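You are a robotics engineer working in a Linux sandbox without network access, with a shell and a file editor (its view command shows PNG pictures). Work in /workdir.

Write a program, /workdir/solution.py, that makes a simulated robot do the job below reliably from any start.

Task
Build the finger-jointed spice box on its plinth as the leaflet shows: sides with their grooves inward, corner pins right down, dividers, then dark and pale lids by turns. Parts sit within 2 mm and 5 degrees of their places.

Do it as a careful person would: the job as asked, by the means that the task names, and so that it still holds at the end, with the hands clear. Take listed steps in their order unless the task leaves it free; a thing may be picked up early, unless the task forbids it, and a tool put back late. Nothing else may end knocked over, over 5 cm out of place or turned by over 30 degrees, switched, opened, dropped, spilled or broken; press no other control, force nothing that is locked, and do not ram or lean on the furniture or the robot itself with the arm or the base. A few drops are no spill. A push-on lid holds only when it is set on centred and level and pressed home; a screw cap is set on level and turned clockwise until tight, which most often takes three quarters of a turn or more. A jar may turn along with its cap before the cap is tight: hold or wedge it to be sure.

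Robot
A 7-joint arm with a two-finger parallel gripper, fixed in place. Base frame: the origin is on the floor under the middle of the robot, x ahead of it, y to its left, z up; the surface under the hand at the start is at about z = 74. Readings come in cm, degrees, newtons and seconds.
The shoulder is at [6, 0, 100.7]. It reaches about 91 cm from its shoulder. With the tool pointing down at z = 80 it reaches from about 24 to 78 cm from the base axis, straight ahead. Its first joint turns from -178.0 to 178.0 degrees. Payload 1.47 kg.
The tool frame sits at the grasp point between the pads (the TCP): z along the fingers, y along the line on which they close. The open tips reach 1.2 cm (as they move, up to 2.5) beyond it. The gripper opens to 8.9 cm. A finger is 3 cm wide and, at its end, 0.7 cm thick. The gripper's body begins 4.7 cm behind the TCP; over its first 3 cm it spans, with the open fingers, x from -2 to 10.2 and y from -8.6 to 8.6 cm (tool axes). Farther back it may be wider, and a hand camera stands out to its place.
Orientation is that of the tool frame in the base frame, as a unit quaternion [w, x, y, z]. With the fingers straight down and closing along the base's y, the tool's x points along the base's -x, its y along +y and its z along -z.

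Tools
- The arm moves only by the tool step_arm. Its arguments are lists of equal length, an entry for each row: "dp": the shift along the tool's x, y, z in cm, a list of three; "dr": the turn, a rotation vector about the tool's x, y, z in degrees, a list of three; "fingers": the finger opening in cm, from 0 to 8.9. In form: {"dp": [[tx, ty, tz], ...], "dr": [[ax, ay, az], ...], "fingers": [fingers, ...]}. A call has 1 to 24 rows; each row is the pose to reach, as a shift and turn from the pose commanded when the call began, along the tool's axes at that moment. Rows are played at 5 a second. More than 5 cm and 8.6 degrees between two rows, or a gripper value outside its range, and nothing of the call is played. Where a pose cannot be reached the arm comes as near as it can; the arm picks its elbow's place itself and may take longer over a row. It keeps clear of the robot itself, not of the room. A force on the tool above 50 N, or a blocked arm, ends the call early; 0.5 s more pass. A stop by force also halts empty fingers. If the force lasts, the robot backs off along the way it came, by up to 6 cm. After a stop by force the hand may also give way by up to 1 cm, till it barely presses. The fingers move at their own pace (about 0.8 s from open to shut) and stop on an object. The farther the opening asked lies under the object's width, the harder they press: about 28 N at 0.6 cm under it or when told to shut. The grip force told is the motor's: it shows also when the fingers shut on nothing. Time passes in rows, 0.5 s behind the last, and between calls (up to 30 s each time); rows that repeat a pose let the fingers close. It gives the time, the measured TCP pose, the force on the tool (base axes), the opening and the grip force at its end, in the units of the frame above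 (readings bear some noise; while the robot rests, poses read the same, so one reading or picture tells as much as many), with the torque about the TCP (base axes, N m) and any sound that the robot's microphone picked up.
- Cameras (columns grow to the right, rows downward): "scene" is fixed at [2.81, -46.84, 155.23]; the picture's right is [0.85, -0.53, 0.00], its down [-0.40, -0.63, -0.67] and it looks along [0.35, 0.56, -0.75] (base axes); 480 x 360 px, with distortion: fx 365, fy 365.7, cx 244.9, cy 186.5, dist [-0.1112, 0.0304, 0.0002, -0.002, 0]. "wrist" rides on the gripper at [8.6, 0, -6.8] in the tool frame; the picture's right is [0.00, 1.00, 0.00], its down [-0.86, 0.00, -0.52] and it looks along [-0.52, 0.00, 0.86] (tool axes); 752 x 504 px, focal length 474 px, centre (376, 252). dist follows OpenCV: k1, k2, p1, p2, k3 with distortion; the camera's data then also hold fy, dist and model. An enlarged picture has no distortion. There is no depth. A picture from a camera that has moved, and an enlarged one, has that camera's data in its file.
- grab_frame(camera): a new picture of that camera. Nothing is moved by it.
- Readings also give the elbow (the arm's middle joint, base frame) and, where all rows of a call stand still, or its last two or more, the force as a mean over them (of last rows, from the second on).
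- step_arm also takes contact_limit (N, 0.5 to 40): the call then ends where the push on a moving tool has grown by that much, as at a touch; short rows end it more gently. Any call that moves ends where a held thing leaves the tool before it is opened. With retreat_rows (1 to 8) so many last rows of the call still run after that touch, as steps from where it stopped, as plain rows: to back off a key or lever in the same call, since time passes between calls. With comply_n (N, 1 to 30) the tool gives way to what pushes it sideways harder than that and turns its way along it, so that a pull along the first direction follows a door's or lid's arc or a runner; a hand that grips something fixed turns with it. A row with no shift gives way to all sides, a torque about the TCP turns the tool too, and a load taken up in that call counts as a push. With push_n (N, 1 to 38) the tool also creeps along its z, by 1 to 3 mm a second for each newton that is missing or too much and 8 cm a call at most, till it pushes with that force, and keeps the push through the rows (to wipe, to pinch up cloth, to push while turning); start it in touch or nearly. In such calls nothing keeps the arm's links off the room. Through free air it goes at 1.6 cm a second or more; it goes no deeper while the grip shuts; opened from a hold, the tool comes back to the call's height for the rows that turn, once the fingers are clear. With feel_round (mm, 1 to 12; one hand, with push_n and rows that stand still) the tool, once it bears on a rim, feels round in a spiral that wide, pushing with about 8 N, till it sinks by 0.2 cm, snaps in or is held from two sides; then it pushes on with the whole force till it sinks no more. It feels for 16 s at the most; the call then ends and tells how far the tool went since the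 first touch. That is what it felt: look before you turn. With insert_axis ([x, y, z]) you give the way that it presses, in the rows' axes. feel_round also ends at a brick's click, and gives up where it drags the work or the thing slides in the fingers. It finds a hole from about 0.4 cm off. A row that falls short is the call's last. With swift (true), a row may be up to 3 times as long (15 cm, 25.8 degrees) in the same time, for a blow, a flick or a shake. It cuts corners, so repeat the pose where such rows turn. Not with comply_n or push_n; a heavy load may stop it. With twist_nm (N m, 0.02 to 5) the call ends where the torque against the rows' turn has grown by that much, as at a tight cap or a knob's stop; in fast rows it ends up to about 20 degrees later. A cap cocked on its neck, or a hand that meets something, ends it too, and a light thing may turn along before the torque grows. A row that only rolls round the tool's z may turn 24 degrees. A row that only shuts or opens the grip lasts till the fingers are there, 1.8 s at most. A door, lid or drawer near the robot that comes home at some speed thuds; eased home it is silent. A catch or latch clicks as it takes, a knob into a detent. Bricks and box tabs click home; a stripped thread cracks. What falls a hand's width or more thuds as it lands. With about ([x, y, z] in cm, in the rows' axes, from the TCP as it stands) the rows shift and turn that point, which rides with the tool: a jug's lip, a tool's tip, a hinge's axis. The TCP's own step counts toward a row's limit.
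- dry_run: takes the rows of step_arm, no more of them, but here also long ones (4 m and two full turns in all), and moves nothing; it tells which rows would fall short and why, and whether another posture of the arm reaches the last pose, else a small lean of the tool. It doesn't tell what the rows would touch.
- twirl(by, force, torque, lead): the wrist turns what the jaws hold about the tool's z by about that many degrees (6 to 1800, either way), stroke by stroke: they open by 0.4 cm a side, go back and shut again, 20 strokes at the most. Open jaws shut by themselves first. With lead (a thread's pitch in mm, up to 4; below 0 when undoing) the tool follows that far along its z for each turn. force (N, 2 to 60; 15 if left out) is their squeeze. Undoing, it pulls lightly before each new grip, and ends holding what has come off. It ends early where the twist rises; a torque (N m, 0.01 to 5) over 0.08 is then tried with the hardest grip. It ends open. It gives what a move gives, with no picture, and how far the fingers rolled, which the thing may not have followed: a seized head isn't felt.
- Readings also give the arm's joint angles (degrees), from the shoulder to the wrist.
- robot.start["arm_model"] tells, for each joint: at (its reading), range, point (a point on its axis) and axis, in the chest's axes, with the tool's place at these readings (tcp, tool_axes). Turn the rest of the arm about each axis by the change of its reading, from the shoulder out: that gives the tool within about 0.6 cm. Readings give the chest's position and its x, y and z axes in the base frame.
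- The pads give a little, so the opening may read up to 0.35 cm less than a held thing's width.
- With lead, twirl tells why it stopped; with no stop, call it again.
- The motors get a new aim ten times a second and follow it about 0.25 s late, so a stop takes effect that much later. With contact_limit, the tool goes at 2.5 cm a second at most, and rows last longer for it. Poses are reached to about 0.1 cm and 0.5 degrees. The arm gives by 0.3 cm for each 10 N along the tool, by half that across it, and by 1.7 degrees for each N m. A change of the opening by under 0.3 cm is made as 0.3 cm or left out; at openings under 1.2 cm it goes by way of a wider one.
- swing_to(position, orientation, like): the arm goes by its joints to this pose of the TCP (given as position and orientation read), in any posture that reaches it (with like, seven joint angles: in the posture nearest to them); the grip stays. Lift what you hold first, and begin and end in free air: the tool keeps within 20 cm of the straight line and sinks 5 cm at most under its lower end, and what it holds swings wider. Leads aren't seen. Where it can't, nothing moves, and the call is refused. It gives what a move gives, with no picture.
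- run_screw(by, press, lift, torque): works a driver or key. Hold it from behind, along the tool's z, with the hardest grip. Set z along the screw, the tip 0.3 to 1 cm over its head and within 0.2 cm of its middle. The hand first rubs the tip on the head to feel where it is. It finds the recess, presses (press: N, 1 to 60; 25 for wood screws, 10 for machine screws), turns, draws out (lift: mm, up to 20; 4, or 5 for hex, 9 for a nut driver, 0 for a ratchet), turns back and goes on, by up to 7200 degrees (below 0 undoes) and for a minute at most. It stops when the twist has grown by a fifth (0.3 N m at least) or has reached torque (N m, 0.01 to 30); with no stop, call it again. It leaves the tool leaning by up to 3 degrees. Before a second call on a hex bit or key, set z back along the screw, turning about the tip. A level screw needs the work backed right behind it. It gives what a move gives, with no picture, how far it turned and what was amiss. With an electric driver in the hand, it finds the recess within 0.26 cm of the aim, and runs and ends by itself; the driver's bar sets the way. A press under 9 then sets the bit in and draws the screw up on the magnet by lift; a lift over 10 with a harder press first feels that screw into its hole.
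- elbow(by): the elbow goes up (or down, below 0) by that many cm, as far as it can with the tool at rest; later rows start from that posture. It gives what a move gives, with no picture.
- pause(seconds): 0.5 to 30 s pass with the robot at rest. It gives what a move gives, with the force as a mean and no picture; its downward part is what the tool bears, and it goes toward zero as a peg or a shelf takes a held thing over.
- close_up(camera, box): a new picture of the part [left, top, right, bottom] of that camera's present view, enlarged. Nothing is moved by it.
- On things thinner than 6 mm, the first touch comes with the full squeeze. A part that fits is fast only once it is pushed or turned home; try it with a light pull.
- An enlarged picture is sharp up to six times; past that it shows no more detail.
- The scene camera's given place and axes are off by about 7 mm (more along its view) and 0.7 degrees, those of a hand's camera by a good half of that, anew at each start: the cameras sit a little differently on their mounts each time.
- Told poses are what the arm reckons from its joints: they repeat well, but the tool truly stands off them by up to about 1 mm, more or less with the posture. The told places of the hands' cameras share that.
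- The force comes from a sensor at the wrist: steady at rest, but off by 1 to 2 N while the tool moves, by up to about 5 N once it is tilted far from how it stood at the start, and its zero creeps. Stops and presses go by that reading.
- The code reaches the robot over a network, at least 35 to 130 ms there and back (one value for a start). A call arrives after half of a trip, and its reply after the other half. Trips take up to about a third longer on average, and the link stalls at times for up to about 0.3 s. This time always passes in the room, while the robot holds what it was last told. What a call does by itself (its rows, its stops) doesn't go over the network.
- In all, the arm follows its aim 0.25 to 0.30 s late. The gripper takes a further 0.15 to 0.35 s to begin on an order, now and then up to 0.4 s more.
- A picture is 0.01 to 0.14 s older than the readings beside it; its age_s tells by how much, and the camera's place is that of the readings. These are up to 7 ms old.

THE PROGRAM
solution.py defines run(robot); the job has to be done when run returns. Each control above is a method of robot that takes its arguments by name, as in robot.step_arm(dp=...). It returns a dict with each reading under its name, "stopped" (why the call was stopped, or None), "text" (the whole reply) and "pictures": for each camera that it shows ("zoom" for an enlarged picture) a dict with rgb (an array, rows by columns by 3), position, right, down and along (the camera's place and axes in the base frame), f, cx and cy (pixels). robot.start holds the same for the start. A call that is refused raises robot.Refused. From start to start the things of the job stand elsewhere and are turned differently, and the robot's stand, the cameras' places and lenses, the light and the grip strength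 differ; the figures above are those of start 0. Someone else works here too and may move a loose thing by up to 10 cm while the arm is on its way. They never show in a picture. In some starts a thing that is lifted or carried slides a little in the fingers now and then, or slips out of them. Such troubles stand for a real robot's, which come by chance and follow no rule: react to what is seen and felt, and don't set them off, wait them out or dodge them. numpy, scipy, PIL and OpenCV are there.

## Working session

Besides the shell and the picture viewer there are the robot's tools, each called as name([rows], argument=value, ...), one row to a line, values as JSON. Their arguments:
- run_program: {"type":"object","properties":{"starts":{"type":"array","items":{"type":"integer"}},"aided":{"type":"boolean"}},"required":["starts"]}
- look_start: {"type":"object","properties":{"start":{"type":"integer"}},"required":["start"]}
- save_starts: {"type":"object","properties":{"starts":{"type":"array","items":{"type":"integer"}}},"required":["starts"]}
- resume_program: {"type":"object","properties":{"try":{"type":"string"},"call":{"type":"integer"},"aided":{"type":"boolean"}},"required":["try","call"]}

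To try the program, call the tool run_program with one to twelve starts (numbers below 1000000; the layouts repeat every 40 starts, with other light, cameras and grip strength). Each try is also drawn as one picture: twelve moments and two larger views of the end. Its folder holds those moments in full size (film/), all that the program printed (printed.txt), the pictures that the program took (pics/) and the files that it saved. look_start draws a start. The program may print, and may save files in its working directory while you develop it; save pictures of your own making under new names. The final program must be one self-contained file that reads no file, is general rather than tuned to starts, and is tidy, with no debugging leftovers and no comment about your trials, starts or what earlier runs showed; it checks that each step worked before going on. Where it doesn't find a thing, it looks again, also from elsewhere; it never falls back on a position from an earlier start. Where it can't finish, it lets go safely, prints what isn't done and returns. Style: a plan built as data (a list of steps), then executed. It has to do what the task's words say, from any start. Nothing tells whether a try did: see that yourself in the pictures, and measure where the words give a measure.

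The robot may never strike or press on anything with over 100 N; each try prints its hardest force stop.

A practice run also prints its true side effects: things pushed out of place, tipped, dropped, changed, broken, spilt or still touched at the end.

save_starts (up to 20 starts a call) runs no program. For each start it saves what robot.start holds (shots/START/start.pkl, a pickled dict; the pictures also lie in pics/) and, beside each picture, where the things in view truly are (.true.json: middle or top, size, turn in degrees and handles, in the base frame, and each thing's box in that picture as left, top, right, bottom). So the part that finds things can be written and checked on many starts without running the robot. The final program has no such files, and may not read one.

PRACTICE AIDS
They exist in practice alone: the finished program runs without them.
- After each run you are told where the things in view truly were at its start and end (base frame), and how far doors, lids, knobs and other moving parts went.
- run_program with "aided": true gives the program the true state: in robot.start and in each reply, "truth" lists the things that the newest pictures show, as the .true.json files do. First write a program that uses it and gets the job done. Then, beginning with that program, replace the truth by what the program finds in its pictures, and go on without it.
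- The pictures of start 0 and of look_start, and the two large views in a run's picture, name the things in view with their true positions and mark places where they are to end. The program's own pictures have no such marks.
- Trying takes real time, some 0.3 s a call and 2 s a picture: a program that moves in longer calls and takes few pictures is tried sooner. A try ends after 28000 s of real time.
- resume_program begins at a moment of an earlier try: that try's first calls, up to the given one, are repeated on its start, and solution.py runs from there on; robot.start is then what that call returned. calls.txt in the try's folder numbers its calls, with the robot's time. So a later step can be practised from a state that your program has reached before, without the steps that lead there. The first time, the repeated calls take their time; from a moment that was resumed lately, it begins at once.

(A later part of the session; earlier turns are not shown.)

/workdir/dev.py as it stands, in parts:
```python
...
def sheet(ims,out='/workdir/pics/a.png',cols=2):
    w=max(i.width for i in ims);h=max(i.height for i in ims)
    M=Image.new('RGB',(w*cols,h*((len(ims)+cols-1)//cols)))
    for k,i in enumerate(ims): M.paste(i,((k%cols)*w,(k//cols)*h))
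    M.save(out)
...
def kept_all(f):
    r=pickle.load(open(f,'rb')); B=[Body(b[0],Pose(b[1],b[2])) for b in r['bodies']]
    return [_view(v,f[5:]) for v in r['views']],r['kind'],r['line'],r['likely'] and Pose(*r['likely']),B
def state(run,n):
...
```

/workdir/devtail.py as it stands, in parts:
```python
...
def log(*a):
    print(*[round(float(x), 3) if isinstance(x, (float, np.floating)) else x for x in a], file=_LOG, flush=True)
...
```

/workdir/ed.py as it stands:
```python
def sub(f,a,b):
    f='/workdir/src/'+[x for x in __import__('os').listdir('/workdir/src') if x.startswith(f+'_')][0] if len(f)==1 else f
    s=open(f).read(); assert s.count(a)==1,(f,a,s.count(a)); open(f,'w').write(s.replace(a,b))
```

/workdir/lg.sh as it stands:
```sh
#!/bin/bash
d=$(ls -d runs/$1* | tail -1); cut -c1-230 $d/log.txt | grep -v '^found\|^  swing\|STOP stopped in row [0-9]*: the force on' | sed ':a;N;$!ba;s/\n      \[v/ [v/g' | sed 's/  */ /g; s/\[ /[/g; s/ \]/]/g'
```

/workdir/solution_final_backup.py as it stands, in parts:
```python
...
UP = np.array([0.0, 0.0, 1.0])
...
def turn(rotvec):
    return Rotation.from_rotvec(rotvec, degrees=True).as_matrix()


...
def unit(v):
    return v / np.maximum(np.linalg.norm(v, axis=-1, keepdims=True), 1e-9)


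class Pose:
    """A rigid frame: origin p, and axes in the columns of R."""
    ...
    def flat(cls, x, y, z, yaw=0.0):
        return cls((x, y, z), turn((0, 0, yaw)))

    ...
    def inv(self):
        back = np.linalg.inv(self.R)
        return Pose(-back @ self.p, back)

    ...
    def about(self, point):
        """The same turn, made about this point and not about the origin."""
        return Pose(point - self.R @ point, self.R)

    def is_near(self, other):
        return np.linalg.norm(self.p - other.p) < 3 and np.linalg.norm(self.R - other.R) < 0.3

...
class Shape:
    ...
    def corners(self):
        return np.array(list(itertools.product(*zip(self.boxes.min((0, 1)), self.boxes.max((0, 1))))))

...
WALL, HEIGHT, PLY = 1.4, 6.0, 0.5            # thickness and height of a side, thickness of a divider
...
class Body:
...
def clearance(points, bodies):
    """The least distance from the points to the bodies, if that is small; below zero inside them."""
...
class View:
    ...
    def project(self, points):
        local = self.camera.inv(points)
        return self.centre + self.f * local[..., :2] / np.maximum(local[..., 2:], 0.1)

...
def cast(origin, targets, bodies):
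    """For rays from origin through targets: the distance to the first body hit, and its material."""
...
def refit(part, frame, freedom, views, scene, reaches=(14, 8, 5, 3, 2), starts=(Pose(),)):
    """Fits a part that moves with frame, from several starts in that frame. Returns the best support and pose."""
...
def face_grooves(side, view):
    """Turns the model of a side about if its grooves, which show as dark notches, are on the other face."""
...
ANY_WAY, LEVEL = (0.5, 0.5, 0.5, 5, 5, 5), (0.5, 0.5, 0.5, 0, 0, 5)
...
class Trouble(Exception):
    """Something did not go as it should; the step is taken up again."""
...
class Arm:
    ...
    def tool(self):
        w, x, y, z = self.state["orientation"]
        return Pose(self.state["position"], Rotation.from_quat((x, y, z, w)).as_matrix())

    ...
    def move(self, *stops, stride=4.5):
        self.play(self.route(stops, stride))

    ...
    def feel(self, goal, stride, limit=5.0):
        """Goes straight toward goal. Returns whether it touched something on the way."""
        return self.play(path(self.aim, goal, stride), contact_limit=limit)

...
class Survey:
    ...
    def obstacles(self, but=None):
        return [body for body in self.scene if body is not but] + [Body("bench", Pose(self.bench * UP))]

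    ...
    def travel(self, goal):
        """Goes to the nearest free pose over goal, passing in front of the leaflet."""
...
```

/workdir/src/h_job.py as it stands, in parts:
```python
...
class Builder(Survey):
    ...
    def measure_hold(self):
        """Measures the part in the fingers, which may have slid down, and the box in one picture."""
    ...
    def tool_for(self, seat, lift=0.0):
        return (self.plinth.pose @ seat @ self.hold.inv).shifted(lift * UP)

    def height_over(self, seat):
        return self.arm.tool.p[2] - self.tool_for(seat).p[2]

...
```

```bash
cd /workdir && grep -h "TROUBLE" runs/0[123]*/log.txt | sort | uniq -c | sort -rn | head -30
cat > e3.py <<'EOF'
from ed import sub
sub('h', '''        outside = seat @ Pose((0, -WALL - 0.25, 0))
        self.travel(self.tool_for(outside))
        for lift in (HEIGHT + 1.5, 1.5):
            self.measure_hold()
            arm.move(self.tool_for(outside, self.height_over(outside)))
            if arm.feel(self.tool_for(outside, lift), 0.5):
                raise Trouble("the side met something on its way down")
        self.measure_hold()
        touched = arm.feel(self.tool_for(outside, -0.5), 0.1, 3.0)
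        lift = self.height_over(outside) - 0.08
        log("  ledge", touched, lift, arm.force, "aim-tool", arm.aim.p - arm.tool.p)  #D
        if not touched or lift > 1.2:
            raise Trouble("the side does not stand on the ledge")
        arm.move(self.tool_for(outside, lift))
        touched = arm.feel(self.tool_for(seat, lift), 0.12, 8.0)
        log("  slid", touched, arm.force, arm.tool.p - self.tool_for(seat).p)  #D
''', '''        gap = WALL + 0.22 if any(step.kind != self.part.kind for step in self.placed) else WALL / 2
        for farther in (0.0, 0.15, 0.4):
            outside = seat @ Pose((0, -gap - farther, 0))
            if self.comes_down(outside):
                break
        else:
            raise Trouble("the side met something on its way down")
        felt = self.height_over(outside) - 0.08
        lift = felt if felt > -0.07 else 0.03           # else it has slipped off the edge, and sight has to do
        log("  ledge", felt, arm.force, "aim-tool", arm.aim.p - arm.tool.p)  #D
        arm.move(self.tool_for(outside, lift))
        arm.feel(self.tool_for(seat, lift), 0.12, 8.0)
        log("  slid", arm.force, arm.tool.p - self.tool_for(seat).p)  #D
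''')
sub('h', '''    def slide_in(self, seat):
''', '''    def comes_down(self, place):
        """Lowers a side to the ledge, measuring it on the way. Returns whether nothing was in the way."""
        arm = self.arm
        self.travel(self.tool_for(place))
        for lift in (HEIGHT + 1.5, 1.5):
            self.measure_hold()
            arm.move(self.tool_for(place, self.height_over(place)))
            if arm.feel(self.tool_for(place, lift), 0.5):
                return False
        self.measure_hold()
        arm.feel(self.tool_for(place, -0.5), 0.1, 3.0)
        return self.height_over(place) < 1.2

    def slide_in(self, seat):
''')
EOF
python3 e3.py; ./lg.sh 031_start64 | grep -v "box\|hold" | sed -n 1,140p | cut -c1-200
```

```text
     48 TROUBLE the cross divider does not go in
     39 TROUBLE the cross divider cannot be taken as it lies
     35 TROUBLE the long divider cannot be taken as it lies
     31 TROUBLE injected drop
     24 TROUBLE the pin cannot be taken as it lies
     13 TROUBLE the pin is not right down
     12 TROUBLE a pose was out of reach
     11 TROUBLE the short side cannot be taken as it lies
      7 TROUBLE the long divider does not go in
      5 TROUBLE the pin does not go in
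      5 TROUBLE the long side has been moved
      5 TROUBLE the fingers met something at the pin
      4 TROUBLE stopped in row 5: the held thing left the tool; the commanded pose is now the measured one
      3 TROUBLE the side does not slide in
      3 TROUBLE the long side cannot be taken as it lies
      3 TROUBLE stopped in row 6: the held thing left the tool; the commanded pose is now the measured one
      2 TROUBLE no long divider is to be seen
      2 TROUBLE a side stands off its place
      1 TROUBLE the pale lid cannot be taken as it lies
      1 TROUBLE the dark lid has been moved
      1 TROUBLE the dark lid cannot be taken as it lies
      1 TROUBLE the cross divider has been moved
      1 TROUBLE stopped in row 7: the held thing left the tool; the commanded pose is now the measured one
      1 TROUBLE stopped in row 4: the held thing left the tool; the commanded pose is now the measured one
      1 TROUBLE stopped in row 24: the arm was blocked (arm near the robot's body); the commanded pose is now the measured one
      1 TROUBLE stopped in row 19: the arm was blocked (arm near the robot's body); the commanded pose is now the measured one
      1 TROUBLE stopped in row 17: the held thing left the tool; the commanded pose is now the measured one
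      1 TROUBLE stopped in row 16: the held thing left the tool; the commanded pose is now the measured one
      1 TROUBLE stopped in row 10: the held thing left the tool; the commanded pose is now the measured one
      1 TROUBLE it found no way there; nothing moved
calibrated [25.81 47.46 76.19] [0. -0. 134.9] [-0.09 0.06 -0.47] [0.2 -0.1 -0.1] 0.976 [v001] [v002] [v003] [v004]
== far long side 70.4
 (state 0)
choice 3.4 True [3.75 71.12 74.31] [0. 0. 132.6] grasp [-0.21 0. 6.45] [179.3 -0. 15.7] 1.4 goal [-0. -5.9 -0.] [-0. -0. -0.]
 sight 1.0 [0.03 -0.02 0.03] [0.02 -0.08 0.02] [v005]
 sight 0.99 [0.02 0.02 0.02] [0.03 -0.06 0.07] [v006]
 gripped 1.41 27.6 [-0.1 -0.3 0.2] [v007]
 lined up [0. 0. 0.] [0. 0. 0.]
 ledge True -0.009 [0.2 -0.3 0.5] aim-tool [-0.04 -0.04 -0.05]
 slid False [0. -0.5 0.2] [0.05 0.03 0.06]
 inspect [0.05 -0.07]1.0 [v011]
== near long side 118.4
 (state 1)
choice 5.5 True [7.95 74.99 74.32] [-0. 0. 132.6] grasp [-3.05 0. 6.58] [177.3 -0. 31.3] 1.4 goal [0. 5.9 0.] [-0. 0. 180.]
 sight 1.0 [0.03 -0.04 0.01] [-0. -0.08 0.01] [v012]
 sight 0.97 [0.01 0.01 0.03] [0.1 -0.12 -0.02] [v013]
 gripped 1.41 28.1 [-0.2 -0.4 0.6] [v014]
 lined up [0. 0. 0.] [0. 0. 0.]
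 ledge True -0.046 [-0.3 -0.3 1.8] aim-tool [0. -0.03 -0.08]
 slid False [-0.4 -0.3 -0.1] [-0.03 -0. 0.04]
 inspect [0.03 -0.1]1.0 [0.07 0.11]0.9 [v018]
== left short side 169.8
 (state 2)
choice 4.8 True [-0.48 67.23 74.32] [-0. -0. 132.7] grasp [-0.85 0. 6.22] [0. 180. 0.] 1.4 goal [11.45 0. -0.] [-0. -0. 90.]
 sight 0.97 [0.01 -0.04 -0.01] [0.04 -0.02 -0.01] [v019]
 sight 0.98 [-0.03 0.01 0.04] [0.1 -0. -0.] [v020]
 gripped 1.41 27.9 [0.1 -0.1 -0.3] [v021]
INJECT short side carry 7
 SOUND : thud
TROUBLE injected drop
== left short side 193.0
 (state 3)
 examine short side [14.07 57.05 73.89] [v022]
 identify [(0.92, 0.52), (0.94, 0.52), (0.94, 0.52), (0.94, 0.52), (0.35, -0.05)]
 truth [([-4.6, 63.4, 77.4], 133.0, 0), ([14.4, 56.8, 76.3], -155.0, 72)]
 inspect [0.02 -0.08]1.0 [0.04 0.11]0.9 [v023]
choice 59.0 False [13.29 59.51 75.33] [-12.7 93. -124.7] grasp [-2.9 -1.84 3.] [-89.4 11.8 -11.8] 6.0 goal [5.93 73.19 76.47] [-43.4 -99.3 99.2]
 sight 0.97 [0.01 0.06 -0.04] [-0.03 0. 0.06] [v024]
 sight 0.89 [0. -0.02 0.01] [-0.17 -0. 0.13] [v025]
 gripped 6.02 27.6 [-0.4 0. 0.2] [v026]
 put down 0 -0.042 [-0.1 0.1 0.3] 6.02
== left short side 279.3
 (state 4)
 examine short side [3.72 71.21 73.89] [v027]
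 identify [(0.97, 0.55), (0.97, 0.55), (0.97, 0.55), (0.97, 0.55), (0.97, 0.56)]
 level 0.972 0.949 0.483
 truth [([-4.6, 63.4, 77.4], 133.0, 0), ([3.7, 71.2, 76.5], 133.0, 90)]
 inspect [0.02 -0.1]1.0 [0.08 0.1]0.9 [v028]
choice 41.2 False [5.88 73.24 76.45] [-43.4 -99.4 99.4] grasp [-1.38 -1.95 3.] [-84.9 35.2 -35.2] 6.0 goal [-8.5 75.98 80.96] [36.9 84.5 -37.1]
 sight 0.96 [-0. -0.04 -0.05] [0.01 -0.07 0.02] [v029]
 sight 0.96 [-0.01 0.03 0.01] [0.04 -0.04 0.01] [v030]
 gripped 6.02 27.5 [0. -0.2 -0.7] [v031]
 put down 0 -0.006 [0.6 0.5 0.1] 6.02
== left short side 374.6
 (state 5)
 UNWIND [110.4, 69.2, 50.7, 43.8, 72.4, -83.9, -83.2]
 examine short side [-6.54 73.83 73.89] [v032]
 identify [(0.04, 0.52), (0.03, 0.51), (0.05, 0.54), (0.03, 0.54), (0.84, 0.14)]
 level 0.842 0.845 0.149
 truth [([-4.6, 63.4, 77.4], 133.0, 0), ([-6.5, 73.8, 81.0], -137.0, 90)]
 inspect [0.03 -0.09]1.0 [0.07 0.11]0.9 [v033]
choice 6.1 True [-4.66 63.37 74.32] [-0. -0. 132.5] grasp [-0. -0. 6.22] [180. -0. 0.] 1.4 goal [11.45 0. -0.] [-0. -0. 90.]
 sight 1.0 [0.03 -0.04 0.05] [0.05 -0.03 0.09] [v034]
 sight 0.99 [-0.02 0.01 -0.01] [0.07 -0.07 0.01] [v035]
 gripped 1.41 28.1 [0.1 -0.1 -0.2] [v036]
 lined up [0.13 -0.07 0.] [-0.12 -0.03 0.]
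 ledge True -0.051 [0.2 0. -0.2] aim-tool [-0. 0.01 -0.01]
 slid False [-1.3 0.5 2.5] [-0.01 -0. 0.05]
 inspect [-0. -0.1]1.0 [0.04 0.11]0.9 [0.12 -0.02]1.0 [v040]
== right short side 499.0
 (state 6)
 UNWIND [110.0, 68.8, 50.5, 44.9, 72.7, -83.7, -82.9]
 examine short side [-6.53 73.84 73.89] [v041]
 identify [(0.04, 0.55), (0.08, 0.32), (0.08, 0.55), (0.04, 0.5), (0.83, 0.14)]
 level 0.832 0.837 0.159
 truth [([17.7, 55.6, 79.3], -135.0, 0), ([-6.5, 73.8, 81.0], -137.0, 90)]
 inspect [0.02 -0.12]1.0 [0.07 0.08]0.9 [0.13 -0.02]1.0 [v042]
choice 33.0 False [-4.44 71.64 80.88] [-99.5 43.3 99.5] grasp [0.28 1.73 3.] [80.9 46.7 46.7] 6.0 goal [-0.64 59.06 80.95] [37. 84.5 -37.1]
 STOP stopped in row 24: the arm was blocked ( [-0.1 -0.3 -0.6] 8.83
TROUBLE stopped in row 24: the arm was blocked (arm near the robot's body); the commanded pose is now the measured one
== right short side 582.2
 (state 7)
choice 33.6 False [-4.44 71.64 80.88] [-99.5 43.3 99.5] grasp [0.28 1.73 3.] [-52.4 90.7 -90.7] 6.0 goal [-0.64 59.06 80.95] [37. 84.5 -37.1]
 sight 0.84 [-0.08 0.06 0.02] [-0.01 -0.03 0.28] [v043]
 sight 0.82 [0.03 -0. 0.01] [0.03 -0.05 0.08] [v044]
 gripped 6.02 28.0 [0.2 -0.3 -0.4] [v045]
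 put down 0 -0.006 [-0.7 -0.6 0.] 6.02
== right short side 633.1
 (state 8)
 examine short side [1.49 56.77 73.89] [v046]
 identify [(0.91, 0.17), (0.91, 0.17), (0.91, 0.17), (0.91, 0.17), (0.91, 0.17)]
 level 0.913 0.915 0.165
 truth [([17.7, 55.6, 79.3], -135.0, 0), ([1.5, 56.8, 81.0], 42.0, 90)]
 inspect [0. -0.11]1.0 [0.05 0.09]0.9 [0.12 -0.03]1.0 [v047]
choice 37.0 False [3.49 54.63 80.92] [-98.8 44. 98.8] grasp [0.28 -1.73 3.] [-80.9 46.7 -46.7] 6.0 goal [-2.46 69.44 80.96] [36.9 84.5 -37.1]
 sight 0.94 [-0. -0.05 0.01] [-0.13 0.02 -0.08] [v048]
 sight 0.94 [0. 0. -0.] [-0.15 0.07 -0.01] [v049]
 gripped 6.02 27.4 [-0.1 -0.5 -0.2] [v050]
 put down 0 0.012 [0.6 -0.2 0.] 6.02
== right short side 729.2
 (state 9)
 examine short side [-0.51 67.32 73.89] [v051]
 identify [(0.67, -1.9), (0.95, 0.12), (0.68, -1.9), (0.95, 0.12), (0.95, 0.12)]
 level 0.949 0.943 0.232
 truth [([17.7, 55.6, 79.3], -135.0, 0), ([-0.4, 67.3, 81.0], -138.0, 90)]
 inspect [0.02 -0.12]1.0 [0.06 0.08]0.9 [0.14 -0.03]1.0 [v052]
choice 37.6 False [1.51 65.09 80.97] [-98.7 44.2 98.7] grasp [0.28 1.73 3.] [-52.4 90.7 -90.7] 6.0 goal [-0.64 59.06 80.95] [37. 84.5 -37.1]
 sight 0.87 [-0.06 -0.01 -0.03] [-0.55 -0.04 0.17] [v053]
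 sight 0.9 [0.06 -0.01 0.01] [0.04 -0.07 0.1] [v054]
 gripped 6.02 27.2 [0.4 0. -0.4] [v055]
 put down 0 0.056 [-0.6 -0.8 -0.1] 6.02
== right short side 826.0
 (state 10)
 examine short side [1.35 56.91 73.89] [v056]
 identify [(0.92, 0.17), (0.92, 0.17), (0.58, -1.89), (0.92, 0.17), (0.92, 0.17)]
 level 0.918 0.916 0.169
 truth [([17.7, 55.6, 79.3], -135.0, 0), ([1.4, 56.9, 81.0], 42.0, 90)]
 inspect [0.01 -0.12]1.0 [0.05 0.08]0.9 [0.12 -0.03]1.0 [v057]
choice 38.1 False [3.36 54.75 80.93] [-98.9 44. 98.9] grasp [-3.27 -1.73 3.] [-80.9 46.7 -46.7] 6.0 goal [-2.46 69.44 80.96] [36.9 84.5 -37.1]
 sight 0.95 [-0.02 -0.05 -0.03] [-0.2 0.05 -0.09] [v058]
 sight 0.75 [0.01 -0.01 0.] [-0.05 -0.04 -0.2] [v059]
 gripped 6.02 27.4 [-0.7 -0.2 -0.2] [v060]
 put down 0 0.028 [0.3 0.4 -0.2] 6.02
== right short side 924.9
 (state 11)
 examine short side [-0.48 67.3 73.89] [v061]
 identify [(0.94, 0.12), (0.94, 0.12), (0.69, -1.91), (0.94, 0.11), (0.94, 0.11)]
 level 0.945 0.952 0.223
 truth [([17.7, 55.6, 79.3], -135.0, 0), ([-0.4, 67.3, 81.0], -137.0, 90)]
 inspect [0. -0.08]1.0 [0.05 0.11]0.9 [0.11 -0.01]1.0 [v062]
choice 38.4 False [1.56 65.09 80.96] [-99.1 43.7 99.1] grasp [-3.27 1.73 3.] [-52.4 90.7 -90.7] 6.0 goal [-0.64 59.06 80.95] [37. 84.5 -37.1]
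 sight 0.87 [-0.06 0.02 -0.04] [-0.28 0.02 0.24] [v063]
 sight 0.9 [0.06 -0.01 -0.02] [0.02 0.03 0.14] [v064]
 gripped 6.02 27.6 [0.1 0.1 -0.3] [v065]
 put down 0 0.053 [-0.5 -0.3 0.] 6.02
== right short side 1025.8
 (state 12)
 examine short side [1.32 56.87 73.89] [v066]
 identify [(0.92, 0.16), (0.92, 0.16), (0.57, -1.9), (0.92, 0.16), (0.92, 0.16)]
 level 0.921 0.918 0.098
```

```bash
cd /workdir && cat > e4.py <<'EOF'
from ed import sub
sub('d', '''    pixels = view.project(side.pose([[(x, y, HEIGHT) for x in grooves] for y in (0.5, -0.5)]))
''', '''    top = HEIGHT if side.pose.R[2, 2] > 0 else 0.0
    pixels = view.project(side.pose([[(x, y, top) for x in grooves] for y in (0.5, -0.5)]))
''')
sub('d', '''def identify(kind''', '''def levelled(pose, point):
    """The pose, tipped about a point till it stands on the face that is nearest to level."""
    axis = np.abs(pose.R[2]).argmax()
    return Pose(R=Rotation.align_vectors(UP, pose.R[:, axis] * np.sign(pose.R[2, axis]))[0].as_matrix()).about(point) @ pose


def identify(kind''')
sub('d', '''        return support + filled / 2 - 0.15 * afloat - 2 * (clearance(placed, alike) < -0.4)
''', '''        expected = bool(likely) and pose.is_near(likely)
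        return support + filled / 2 - 0.15 * afloat + 0.08 * expected - 2 * (clearance(placed, alike) < -0.4)
''')
sub('d', '''    if kind.endswith("side") and likely and pose.R[:, 0] @ likely.R[:, 0] < 0:      # it looks the same upside down
        pose = pose @ Pose(R=turn((0, 180, 0))).about(shape.middle)
    if kind == "pin":
        pose = max((pose @ Pose.flat(0, 0, 0, spin) for spin in range(0, 360, 3)), key=lambda twin: twin.R[2, 0])
    axis = np.abs(pose.R[2]).argmax()
    upward = pose.R[:, axis] * np.sign(pose.R[2, axis])
    if upward[2] > 0.99:
        level = Body(kind, Pose(R=Rotation.align_vectors(UP, upward)[0].as_matrix()).about(pose(shape.corners).mean(0)) @ pose)
        level_support, level_pose = refit(level, Pose(level.middle), LEVEL, views, scene, (8, 5, 3, 2))
        log("  level", support, level_support, np.degrees(np.arccos(min(upward[2], 1))))  #D
        if level_support > support - (0.2 if kind == "pin" and axis == 2 else 0.03):
            pose = level_pose
    return Body(kind, pose)
''', '''    if kind == "pin":
        pose = max((pose @ Pose.flat(0, 0, 0, spin) for spin in range(0, 360, 3)), key=lambda twin: twin.R[2, 0])
    part, standing = Body(kind, pose), abs(pose.R[2, 2]) > 0.99
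    if np.abs(pose.R[2]).max() > 0.99:
        level = Body(kind, levelled(pose, part.middle))
        level_support, level_pose = refit(level, Pose(level.middle), LEVEL, views, scene, (8, 5, 3, 2))
        log("  level", support, level_support, np.degrees(np.arccos(min(np.abs(pose.R[2]).max(), 1))))  #D
        if level_support > support - (0.2 if kind == "pin" and standing else 0.03):
            part.pose = level_pose
    if kind.endswith("side") and standing:
        face_grooves(part, views[0])
    if kind.endswith("side") and likely and part.pose.R[:, 0] @ likely.R[:, 0] < 0:     # it looks the same upside down
        part.pose = part.pose @ Pose(R=turn((0, 180, 0))).about(shape.middle)
    return part
''')
EOF
python3 e4.py; export OMP_NUM_THREADS=1; cat > t43.py <<'EOF'
from dev import *
for n in ('v046','v051','v056','v061'):
    views,kind,line,likely,B=kept_all(f'runs/031_start64/{n}_examine.pk')
    part=identify(kind,views,B,Body('bench',Pose((0,0,73.9))),line,likely); print(n,'near likely',part.pose.is_near(likely))
EOF
python3 t43.py; for r in 031_start101 031_start63 031_start104; do echo $r; ./lg.sh $r | tail -32 | cut -c1-220; done
```

```text
  identify [(0.9, 0.24), (0.9, 0.24), (0.9, 0.24), (0.9, 0.24), (0.91, 0.24)]
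  level 0.9063183937577315 0.9042534970025691 0.17677217778146026
v046 near likely True
  identify [(0.67, -1.9), (0.95, 0.19), (0.64, -1.83), (0.95, 0.19), (0.95, 0.19)]
  level 0.9464715801040597 0.9376284686536485 0.18780294110591314
v051 near likely True
  identify [(0.91, 0.24), (0.91, 0.24), (0.58, -1.81), (0.91, 0.24), (0.91, 0.24)]
  level 0.9119675199035747 0.9094601452723061 0.18541012406920881
v056 near likely True
  identify [(0.95, 0.19), (0.95, 0.19), (0.69, -1.91), (0.94, 0.19), (0.94, 0.19)]
  level 0.9466285181094565 0.9492461548032657 0.21245905418136715
v061 near likely True
031_start101
 lowered (0, 0, 0) 1.896 [-0.6 0.3 -0.2] [-0.04, -0.08, 0.01] aim-tool [0.01 0.05 -0.05]
 pressed 2.5 True -0.022 0.005 [-0.8 0.6 0.7]
 inspect [-0.06 -0.08]0.8 [-0.05 0.02]0.9 [0.03 -0.02]0.9 [-0.06 -0.06]0.9 [v094]
== cross divider 3 1037.7
 (state 16)
 examine cross divider [32.58 -8.53 73.84] [v095]
 identify [(0.96, 0.57), (0.96, 0.57), (0.96, 0.57), (0.96, 0.57), (0.96, 0.57)]
 truth [([32.3, -8.5, 75.7], -89.0, 126), ([46.8, 15.2, 79.5], 0.0, 0), ([46.8, 20.7, 79.5], 0.0, 0)]
 inspect [-0.06 -0.07]0.8 [-0.05 0.03]0.9 [0.03 -0.03]0.9 [-0.06 -0.04]0.9 [v096]
choice 100.1 True [34.56 -8.53 77.26] [-93.7 -95.6 49.3] grasp [0. 0. 5.68] [0. 180. 0.] 0.5 goal [-5.5 0. 0.5] [-0. 0. 90.]
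 shove 103.084 [36.71 -8.49 79.7] [180. 1.9 0.] [-1. -0.02 -0.]
TROUBLE the cross divider cannot be taken as it lies
== cross divider 3 1112.5
 (state 17)
 examine cross divider [32.56 -8.53 73.84] [v097]
 identify [(0.95, 0.57), (0.95, 0.57), (0.95, 0.57), (0.95, 0.57), (0.95, 0.57)]
 truth [([32.3, -8.5, 75.7], -89.0, 126), ([46.8, 15.2, 79.5], 0.0, 0), ([46.8, 20.7, 79.5], 0.0, 0)]
 inspect [-0.06 -0.07]0.8 [-0.05 0.03]1.0 [0.04 -0.03]0.9 [-0.07 -0.03]0.9 [v098]
choice 100.1 True [34.56 -8.53 77.24] [-93.7 -95.6 49.3] grasp [0. 0. 5.68] [0. 180. 0.] 0.5 goal [-5.5 0. 0.5] [-0. 0. 90.]
 shove 103.084 [36.71 -8.48 79.68] [180. 1.9 0.] [-1. -0.02 -0.]
TROUBLE the cross divider cannot be taken as it lies
== cross divider 3 1185.8
 (state 18)
 examine cross divider [32.56 -8.53 73.84] [v099]
 identify [(0.94, 0.57), (0.94, 0.57), (0.94, 0.57), (0.93, 0.57), (0.93, 0.57)]
 truth [([32.3, -8.5, 75.7], -89.0, 126), ([46.8, 15.2, 79.5], 0.0, 0), ([46.8, 20.7, 79.5], 0.0, 0)]
 inspect [-0.07 -0.07]0.8 [-0.06 0.03]0.9 [0.02 -0.03]0.9 [-0.08 -0.03]0.9 [v100]
choice 100.1 True [34.58 -8.53 77.25] [-93.7 -95.5 49.3] grasp [0. 0. 5.68] [0. 180. 0.] 0.5 goal [-5.5 0. 0.5] [-0. 0. 90.]
 shove 103.084 [36.73 -8.48 79.69] [180. 1.9 -0.] [-1. -0.02 -0.]
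TROUBLE the cross divider cannot be taken as it lies
== cross divider 3 1260.5
 (state 19)
031_start63
 SOUND : thud
TROUBLE injected drop
DROPPED long divider [52.9 39.07 90.7] in box frame [33.7 -11.25 14.49]
== long divider 1013.1
 (state 15)
 examine long divider [56.77 39.36 73.91] [v086]
 identify [(0.91, 0.68), (0.91, 0.68), (0.91, 0.68), (0.91, 0.68), (0.19, -0.29)]
 truth [([56.9, 39.2, 75.2], -85.0, 115)]
 inspect [0.09 0.02]0.9 [0.09 0.07]1.0 [0.1 0.05]1.0 [0.02 0.01]1.0 [v087]
choice 101.4 True [54.71 39.13 76.11] [-90.7 82.3 -52.2] grasp [0. 0. 4.88] [0. 180. 0.] 0.5 goal [-0. 0. 0.5] [-0. -0. 180.]
 shove 103.152 [61.05 39.76 76.56] [179.8 8.9 -0.] [-1. -0.1 0.]
TROUBLE the long divider cannot be taken as it lies
== long divider 1091.6
 (state 16)
 examine long divider [56.7 39.33 73.91] [v088]
 identify [(0.9, 0.69), (0.9, 0.69), (0.9, 0.69), (0.9, 0.69), (0.9, 0.69)]
 truth [([56.9, 39.2, 75.2], -85.0, 115)]
 inspect [0.06 0.03]0.9 [0.06 0.07]1.0 [0.07 0.06]1.0 [-0. 0.02]1.0 [v089]
choice 101.4 True [54.72 39.13 76.09] [-90.7 82.3 -52.1] grasp [0. 0. 4.88] [0. 180. 0.] 0.5 goal [-0. 0. 0.5] [-0. -0. 180.]
 shove 103.152 [61.06 39.75 76.53] [179.8 8.9 -0.] [-1. -0.1 0.]
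TROUBLE the long divider cannot be taken as it lies
== long divider 1175.8
 (state 17)
 examine long divider [56.69 39.34 73.91] [v090]
 identify [(0.89, 0.69), (0.88, 0.69), (0.89, 0.69), (0.89, 0.69), (0.89, 0.69)]
 truth [([56.9, 39.2, 75.2], -85.0, 115)]
 inspect [0.07 -0.]0.9 [0.05 0.06]1.0 [0.08 0.04]1.0 [-0.01 -0.]1.0 [v091]
choice 101.4 True [54.72 39.13 76.15] [-90.9 82.5 -52.1] grasp [0. 0. 4.88] [0. 180. 0.] 0.5 goal [-0. 0. 0.5] [-0. -0. 180.]
 shove 103.152 [61.05 39.76 76.58] [-179.8 -8.8 -0.] [-1. -0.1 0.]
TROUBLE the long divider cannot be taken as it lies
== long divider 1258.7
 (state 18)
031_start104
 examine long side [-21.42 80.05 73.96] [v045]
 identify [(0.1, -1.39), (0.02, -1.39), (0.1, -1.4), (0.02, -1.4), (0.29, -2.28)]
 examine long side [12.89 42.02 73.96] [v046]
 identify [(0.94, 0.56), (0.94, 0.56), (0.94, 0.56), (0.94, 0.56), (0.5, -2.19)]
 level 0.939 0.939 0.6
 truth [([30.0, 51.8, 79.3], 135.0, 0), ([16.7, 38.6, 74.7], -45.0, 90)]
 inspect [0.13 -0.13]1.0 [v047]
choice 100.3 True [14.35 36.43 74.63] [41.4 101.2 101.2] grasp [0. 0. 6.22] [0. 180. 0.] 1.4 goal [0. 5.9 0.] [0. -0. 180.]
 shove 103.167 [12.94 35. 77.08] [-166. -69.6 0.] [0.7 0.71 -0.]
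TROUBLE the long side cannot be taken as it lies
== near long side 792.6
 (state 6)
 examine long side [16.49 38.58 73.96] [v048]
 identify [(0.95, 0.69), (0.95, 0.69), (0.95, 0.69), (0.95, 0.69), (0.95, 0.69)]
 level 0.955 0.951 0.623
 truth [([30.0, 51.8, 79.3], 135.0, 0), ([16.7, 38.6, 74.7], -45.0, 90)]
 inspect [0.11 -0.14]1.0 [v049]
choice 100.3 True [14.35 36.45 74.64] [41.4 101.2 101.2] grasp [0. 0. 6.22] [0. 180. 0.] 1.4 goal [0. 5.9 0.] [0. -0. 180.]
 shove 103.167 [12.95 35.03 77.08] [-166. -69.6 -0.] [0.7 0.71 -0.]
TROUBLE the long side cannot be taken as it lies
== near long side 853.7
 (state 7)
 examine long side [16.5 38.56 73.96] [v050]
 identify [(0.96, 0.69), (0.95, 0.69), (0.95, 0.69), (0.95, 0.69), (0.95, 0.69)]
 level 0.954 0.951 0.523
 truth [([30.0, 51.8, 79.3], 135.0, 0), ([16.7, 38.6, 74.7], -45.0, 90)]
 inspect [0.12 -0.14]1.0 [v051]
choice 100.3 True [14.35 36.45 74.66] [41.4 101.2 101.2] grasp [0. 0. 6.22] [0. 180. 0.] 1.4 goal [0. 5.9 0.] [0. -0. 180.]
 shove 103.167 [12.95 35.02 77.1] [166. 69.6 0.] [0.7 0.71 -0.]
TROUBLE the long side cannot be taken as it lies
== near long side 913.7
 (state 8)
```

```bash
cd /workdir && export OMP_NUM_THREADS=1 && cat > t44.py <<'EOF'
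from dev import *
ims=[]
for f in ('runs/031_start101/v095_examine.pk','runs/031_start63/v086_examine.pk'):
    views,kind,line,likely,B=kept_all(f)
    for v in views: ims.append(Image.fromarray(v.rgb).resize((564,378)))
sheet(ims,cols=2)
EOF
python3 t44.py
```

```text
(no output)
```

View /workdir/pics/a.png

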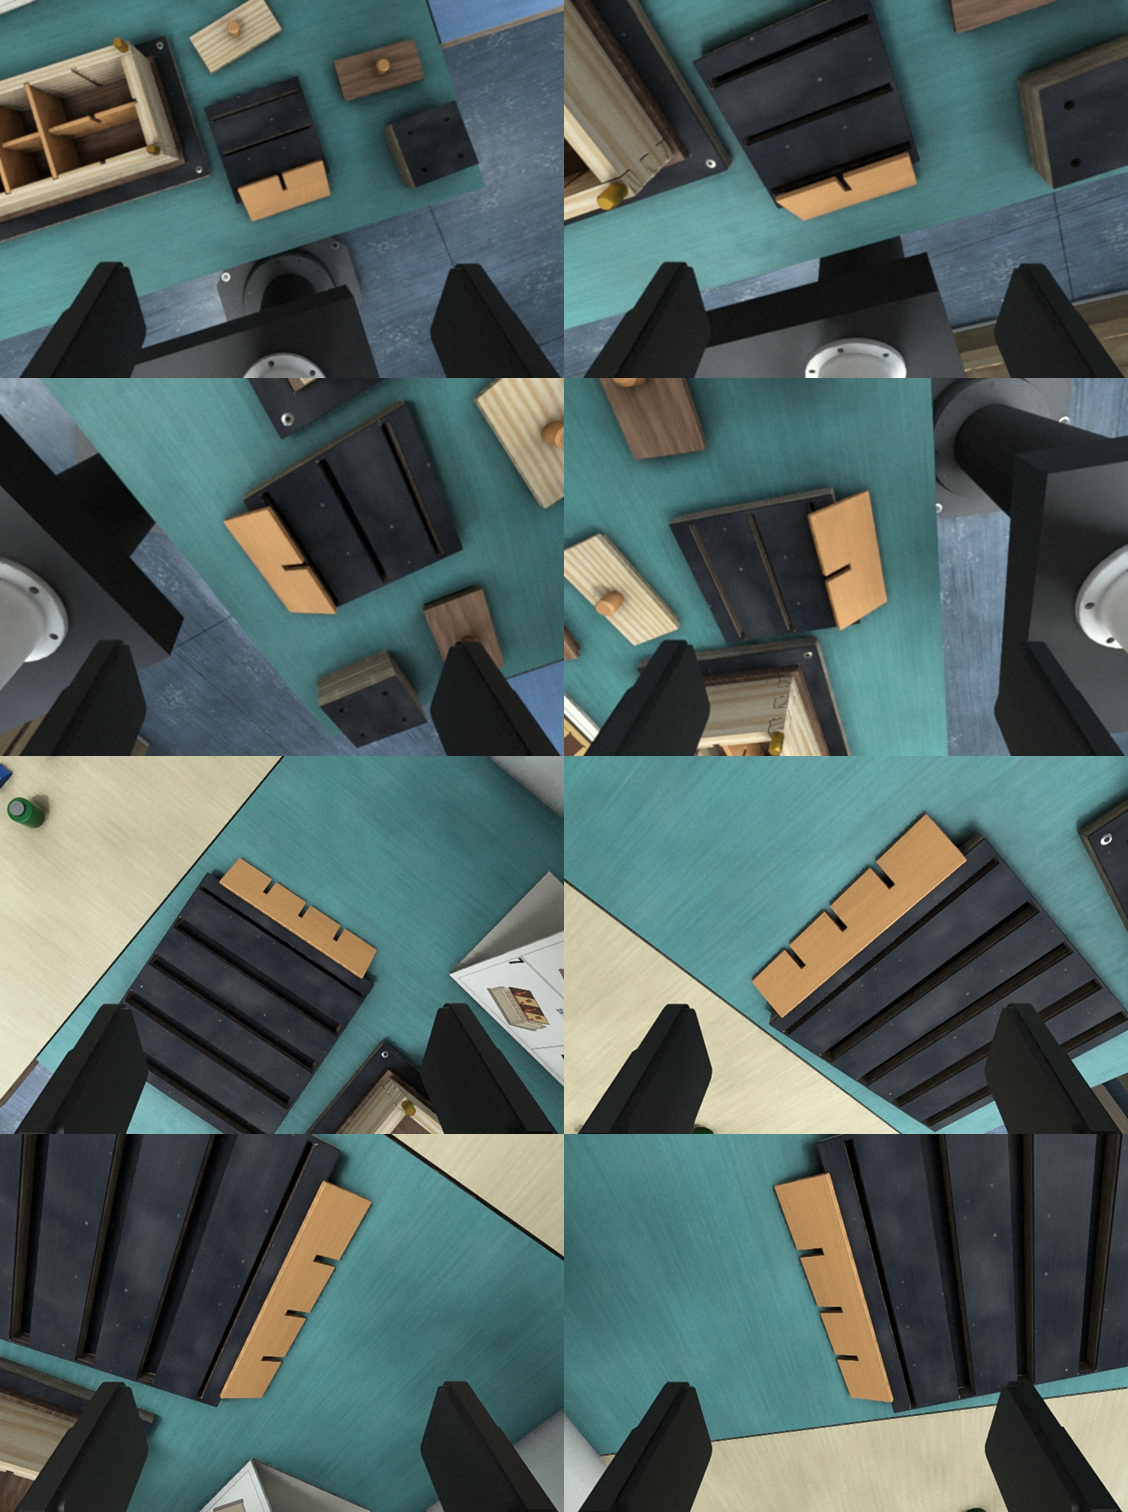

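```bash
cd /workdir && export OMP_NUM_THREADS=1 && cat > t45.py <<'EOF'
from dev import *
def stuck(run,n,f):
    b=state(run,n); V,kind,line,likely,S=kept_all(glob.glob(f'runs/{run}/{f}*')[0])
    b.lost=[]; b.loose=[p for p in b.loose if p.stand]
    part=identify(kind,V,b.scene,Body('bench',Pose(b.bench*UP)),line,likely); b.loose.append(part)
    return b,part,V
CASES=(('031_start101',17,'v097'),('031_start63',16,'v088'),('031_start104',6,'v048'))
if __name__=='__main__':
  ims=[]
  for c in CASES:
    b,part,V=stuck(*c); C=part.pose(part.shape.corners)
    print(c,'z',(C[:,2]-b.bench).round(2),'home xy',b.home.inv(part.middle))
    for axis in (s*a for a in part.pose.R.T if abs(a[2])<.8 for s in (1,-1)):
        way=unit(axis*(1,1,0)); rear=C[np.argsort(C@way)[:4]]; r=rear.mean(0)
        d=cast(r,(r+way)[None],b.obstacles(part))[0]
        print('  axis',axis,'rear z',round(r[2]-b.bench,2),'cast',d,'1.8/tan',1.8/ (axis[2]/np.hypot(*axis[:2])))
    P=np.vstack([b.home.inv(x.pose(x.shape.corners)) for x in b.scene if x.kind not in('robot',)]); print('  bbox',P.min(0),P.max(0))
    for v in V[:2]:
        im=Image.fromarray(v.rgb); d=ImageDraw.Draw(im)
        for s in b.scene:
            if 'rack' in s.kind:
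                q=v.project(s.pose(s.shape.corners[[1,3,7,5,1]])); d.line([tuple(x) for x in q+.5],fill='yellow')
        ims.append(im)
  sheet(ims)
EOF
python3 t45.py
```

```text
  identify [(0.95, 0.65), (0.95, 0.65), (0.95, 0.65), (0.95, 0.65), (0.95, 0.65)]
('031_start101', 17, 'v097') z [ 3.61  0.42  3.2   0.01  3.6   0.4   3.19 -0.  ] home xy [-23.81   14.455  -0.496]
  axis [-0.02   1.    -0.001] rear z 1.81 cast [48.744] 1.8/tan -1341.556303793419
  axis [ 0.02  -1.     0.001] rear z 1.8 cast [21.45] 1.8/tan 1341.556303793419
  axis [-0.814 -0.017 -0.58 ] rear z 3.4 cast [inf] 1.8/tan -2.526408756185851
  axis [0.814 0.017 0.58 ] rear z 0.21 cast [2.197] 1.8/tan 2.526408756185851
  bbox [-48.438 -38.796  -2.342] [46.474 19.764 24.858]
  identify [(0.9, 0.77), (0.9, 0.77), (0.9, 0.77), (0.9, 0.77), (0.9, 0.77)]
('031_start63', 16, 'v088') z [ 2.43  0.43  1.97 -0.03  2.38  0.38  1.92 -0.07] home xy [ 33.957 -15.184  -1.125]
  axis [ 0.098 -0.995 -0.002] rear z 1.2 cast [59.391] 1.8/tan -832.6945707244715
  axis [-0.098  0.995  0.002] rear z 1.15 cast [inf] 1.8/tan 832.6945707244715
  axis [ 0.901  0.089 -0.425] rear z 2.17 cast [inf] 1.8/tan -3.828825463799922
  axis [-0.901 -0.089  0.425] rear z 0.18 cast [3.255] 1.8/tan 3.828825463799922
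  bbox [-48.279 -42.694  -2.415] [47.45  20.442 24.787]
  identify [(0.95, 0.77), (0.95, 0.77), (0.95, 0.77), (0.95, 0.77), (0.95, 0.77)]
  level 0.9548591881858777 0.9510340469687246 0.625035159753513
('031_start104', 6, 'v048') z [-0.02 -0.02  1.38  1.38 -0.02 -0.02  1.38  1.38] home xy [ 0.242 12.77  -1.623]
  axis [-0.713  0.701  0.   ] rear z 0.68 cast [31.179] 1.8/tan 1577780991.7167373
  axis [ 0.713 -0.701 -0.   ] rear z 0.68 cast [29.714] 1.8/tan -1577780991.7167373
  axis [ 0.701  0.713 -0.   ] rear z 0.68 cast [6.28] 1.8/tan -1807428272.5212276
  axis [-0.701 -0.713  0.   ] rear z 0.68 cast [inf] 1.8/tan 1807428272.5212276
  bbox [-47.092 -42.327  -2.389] [46.279 15.873 24.742]
```

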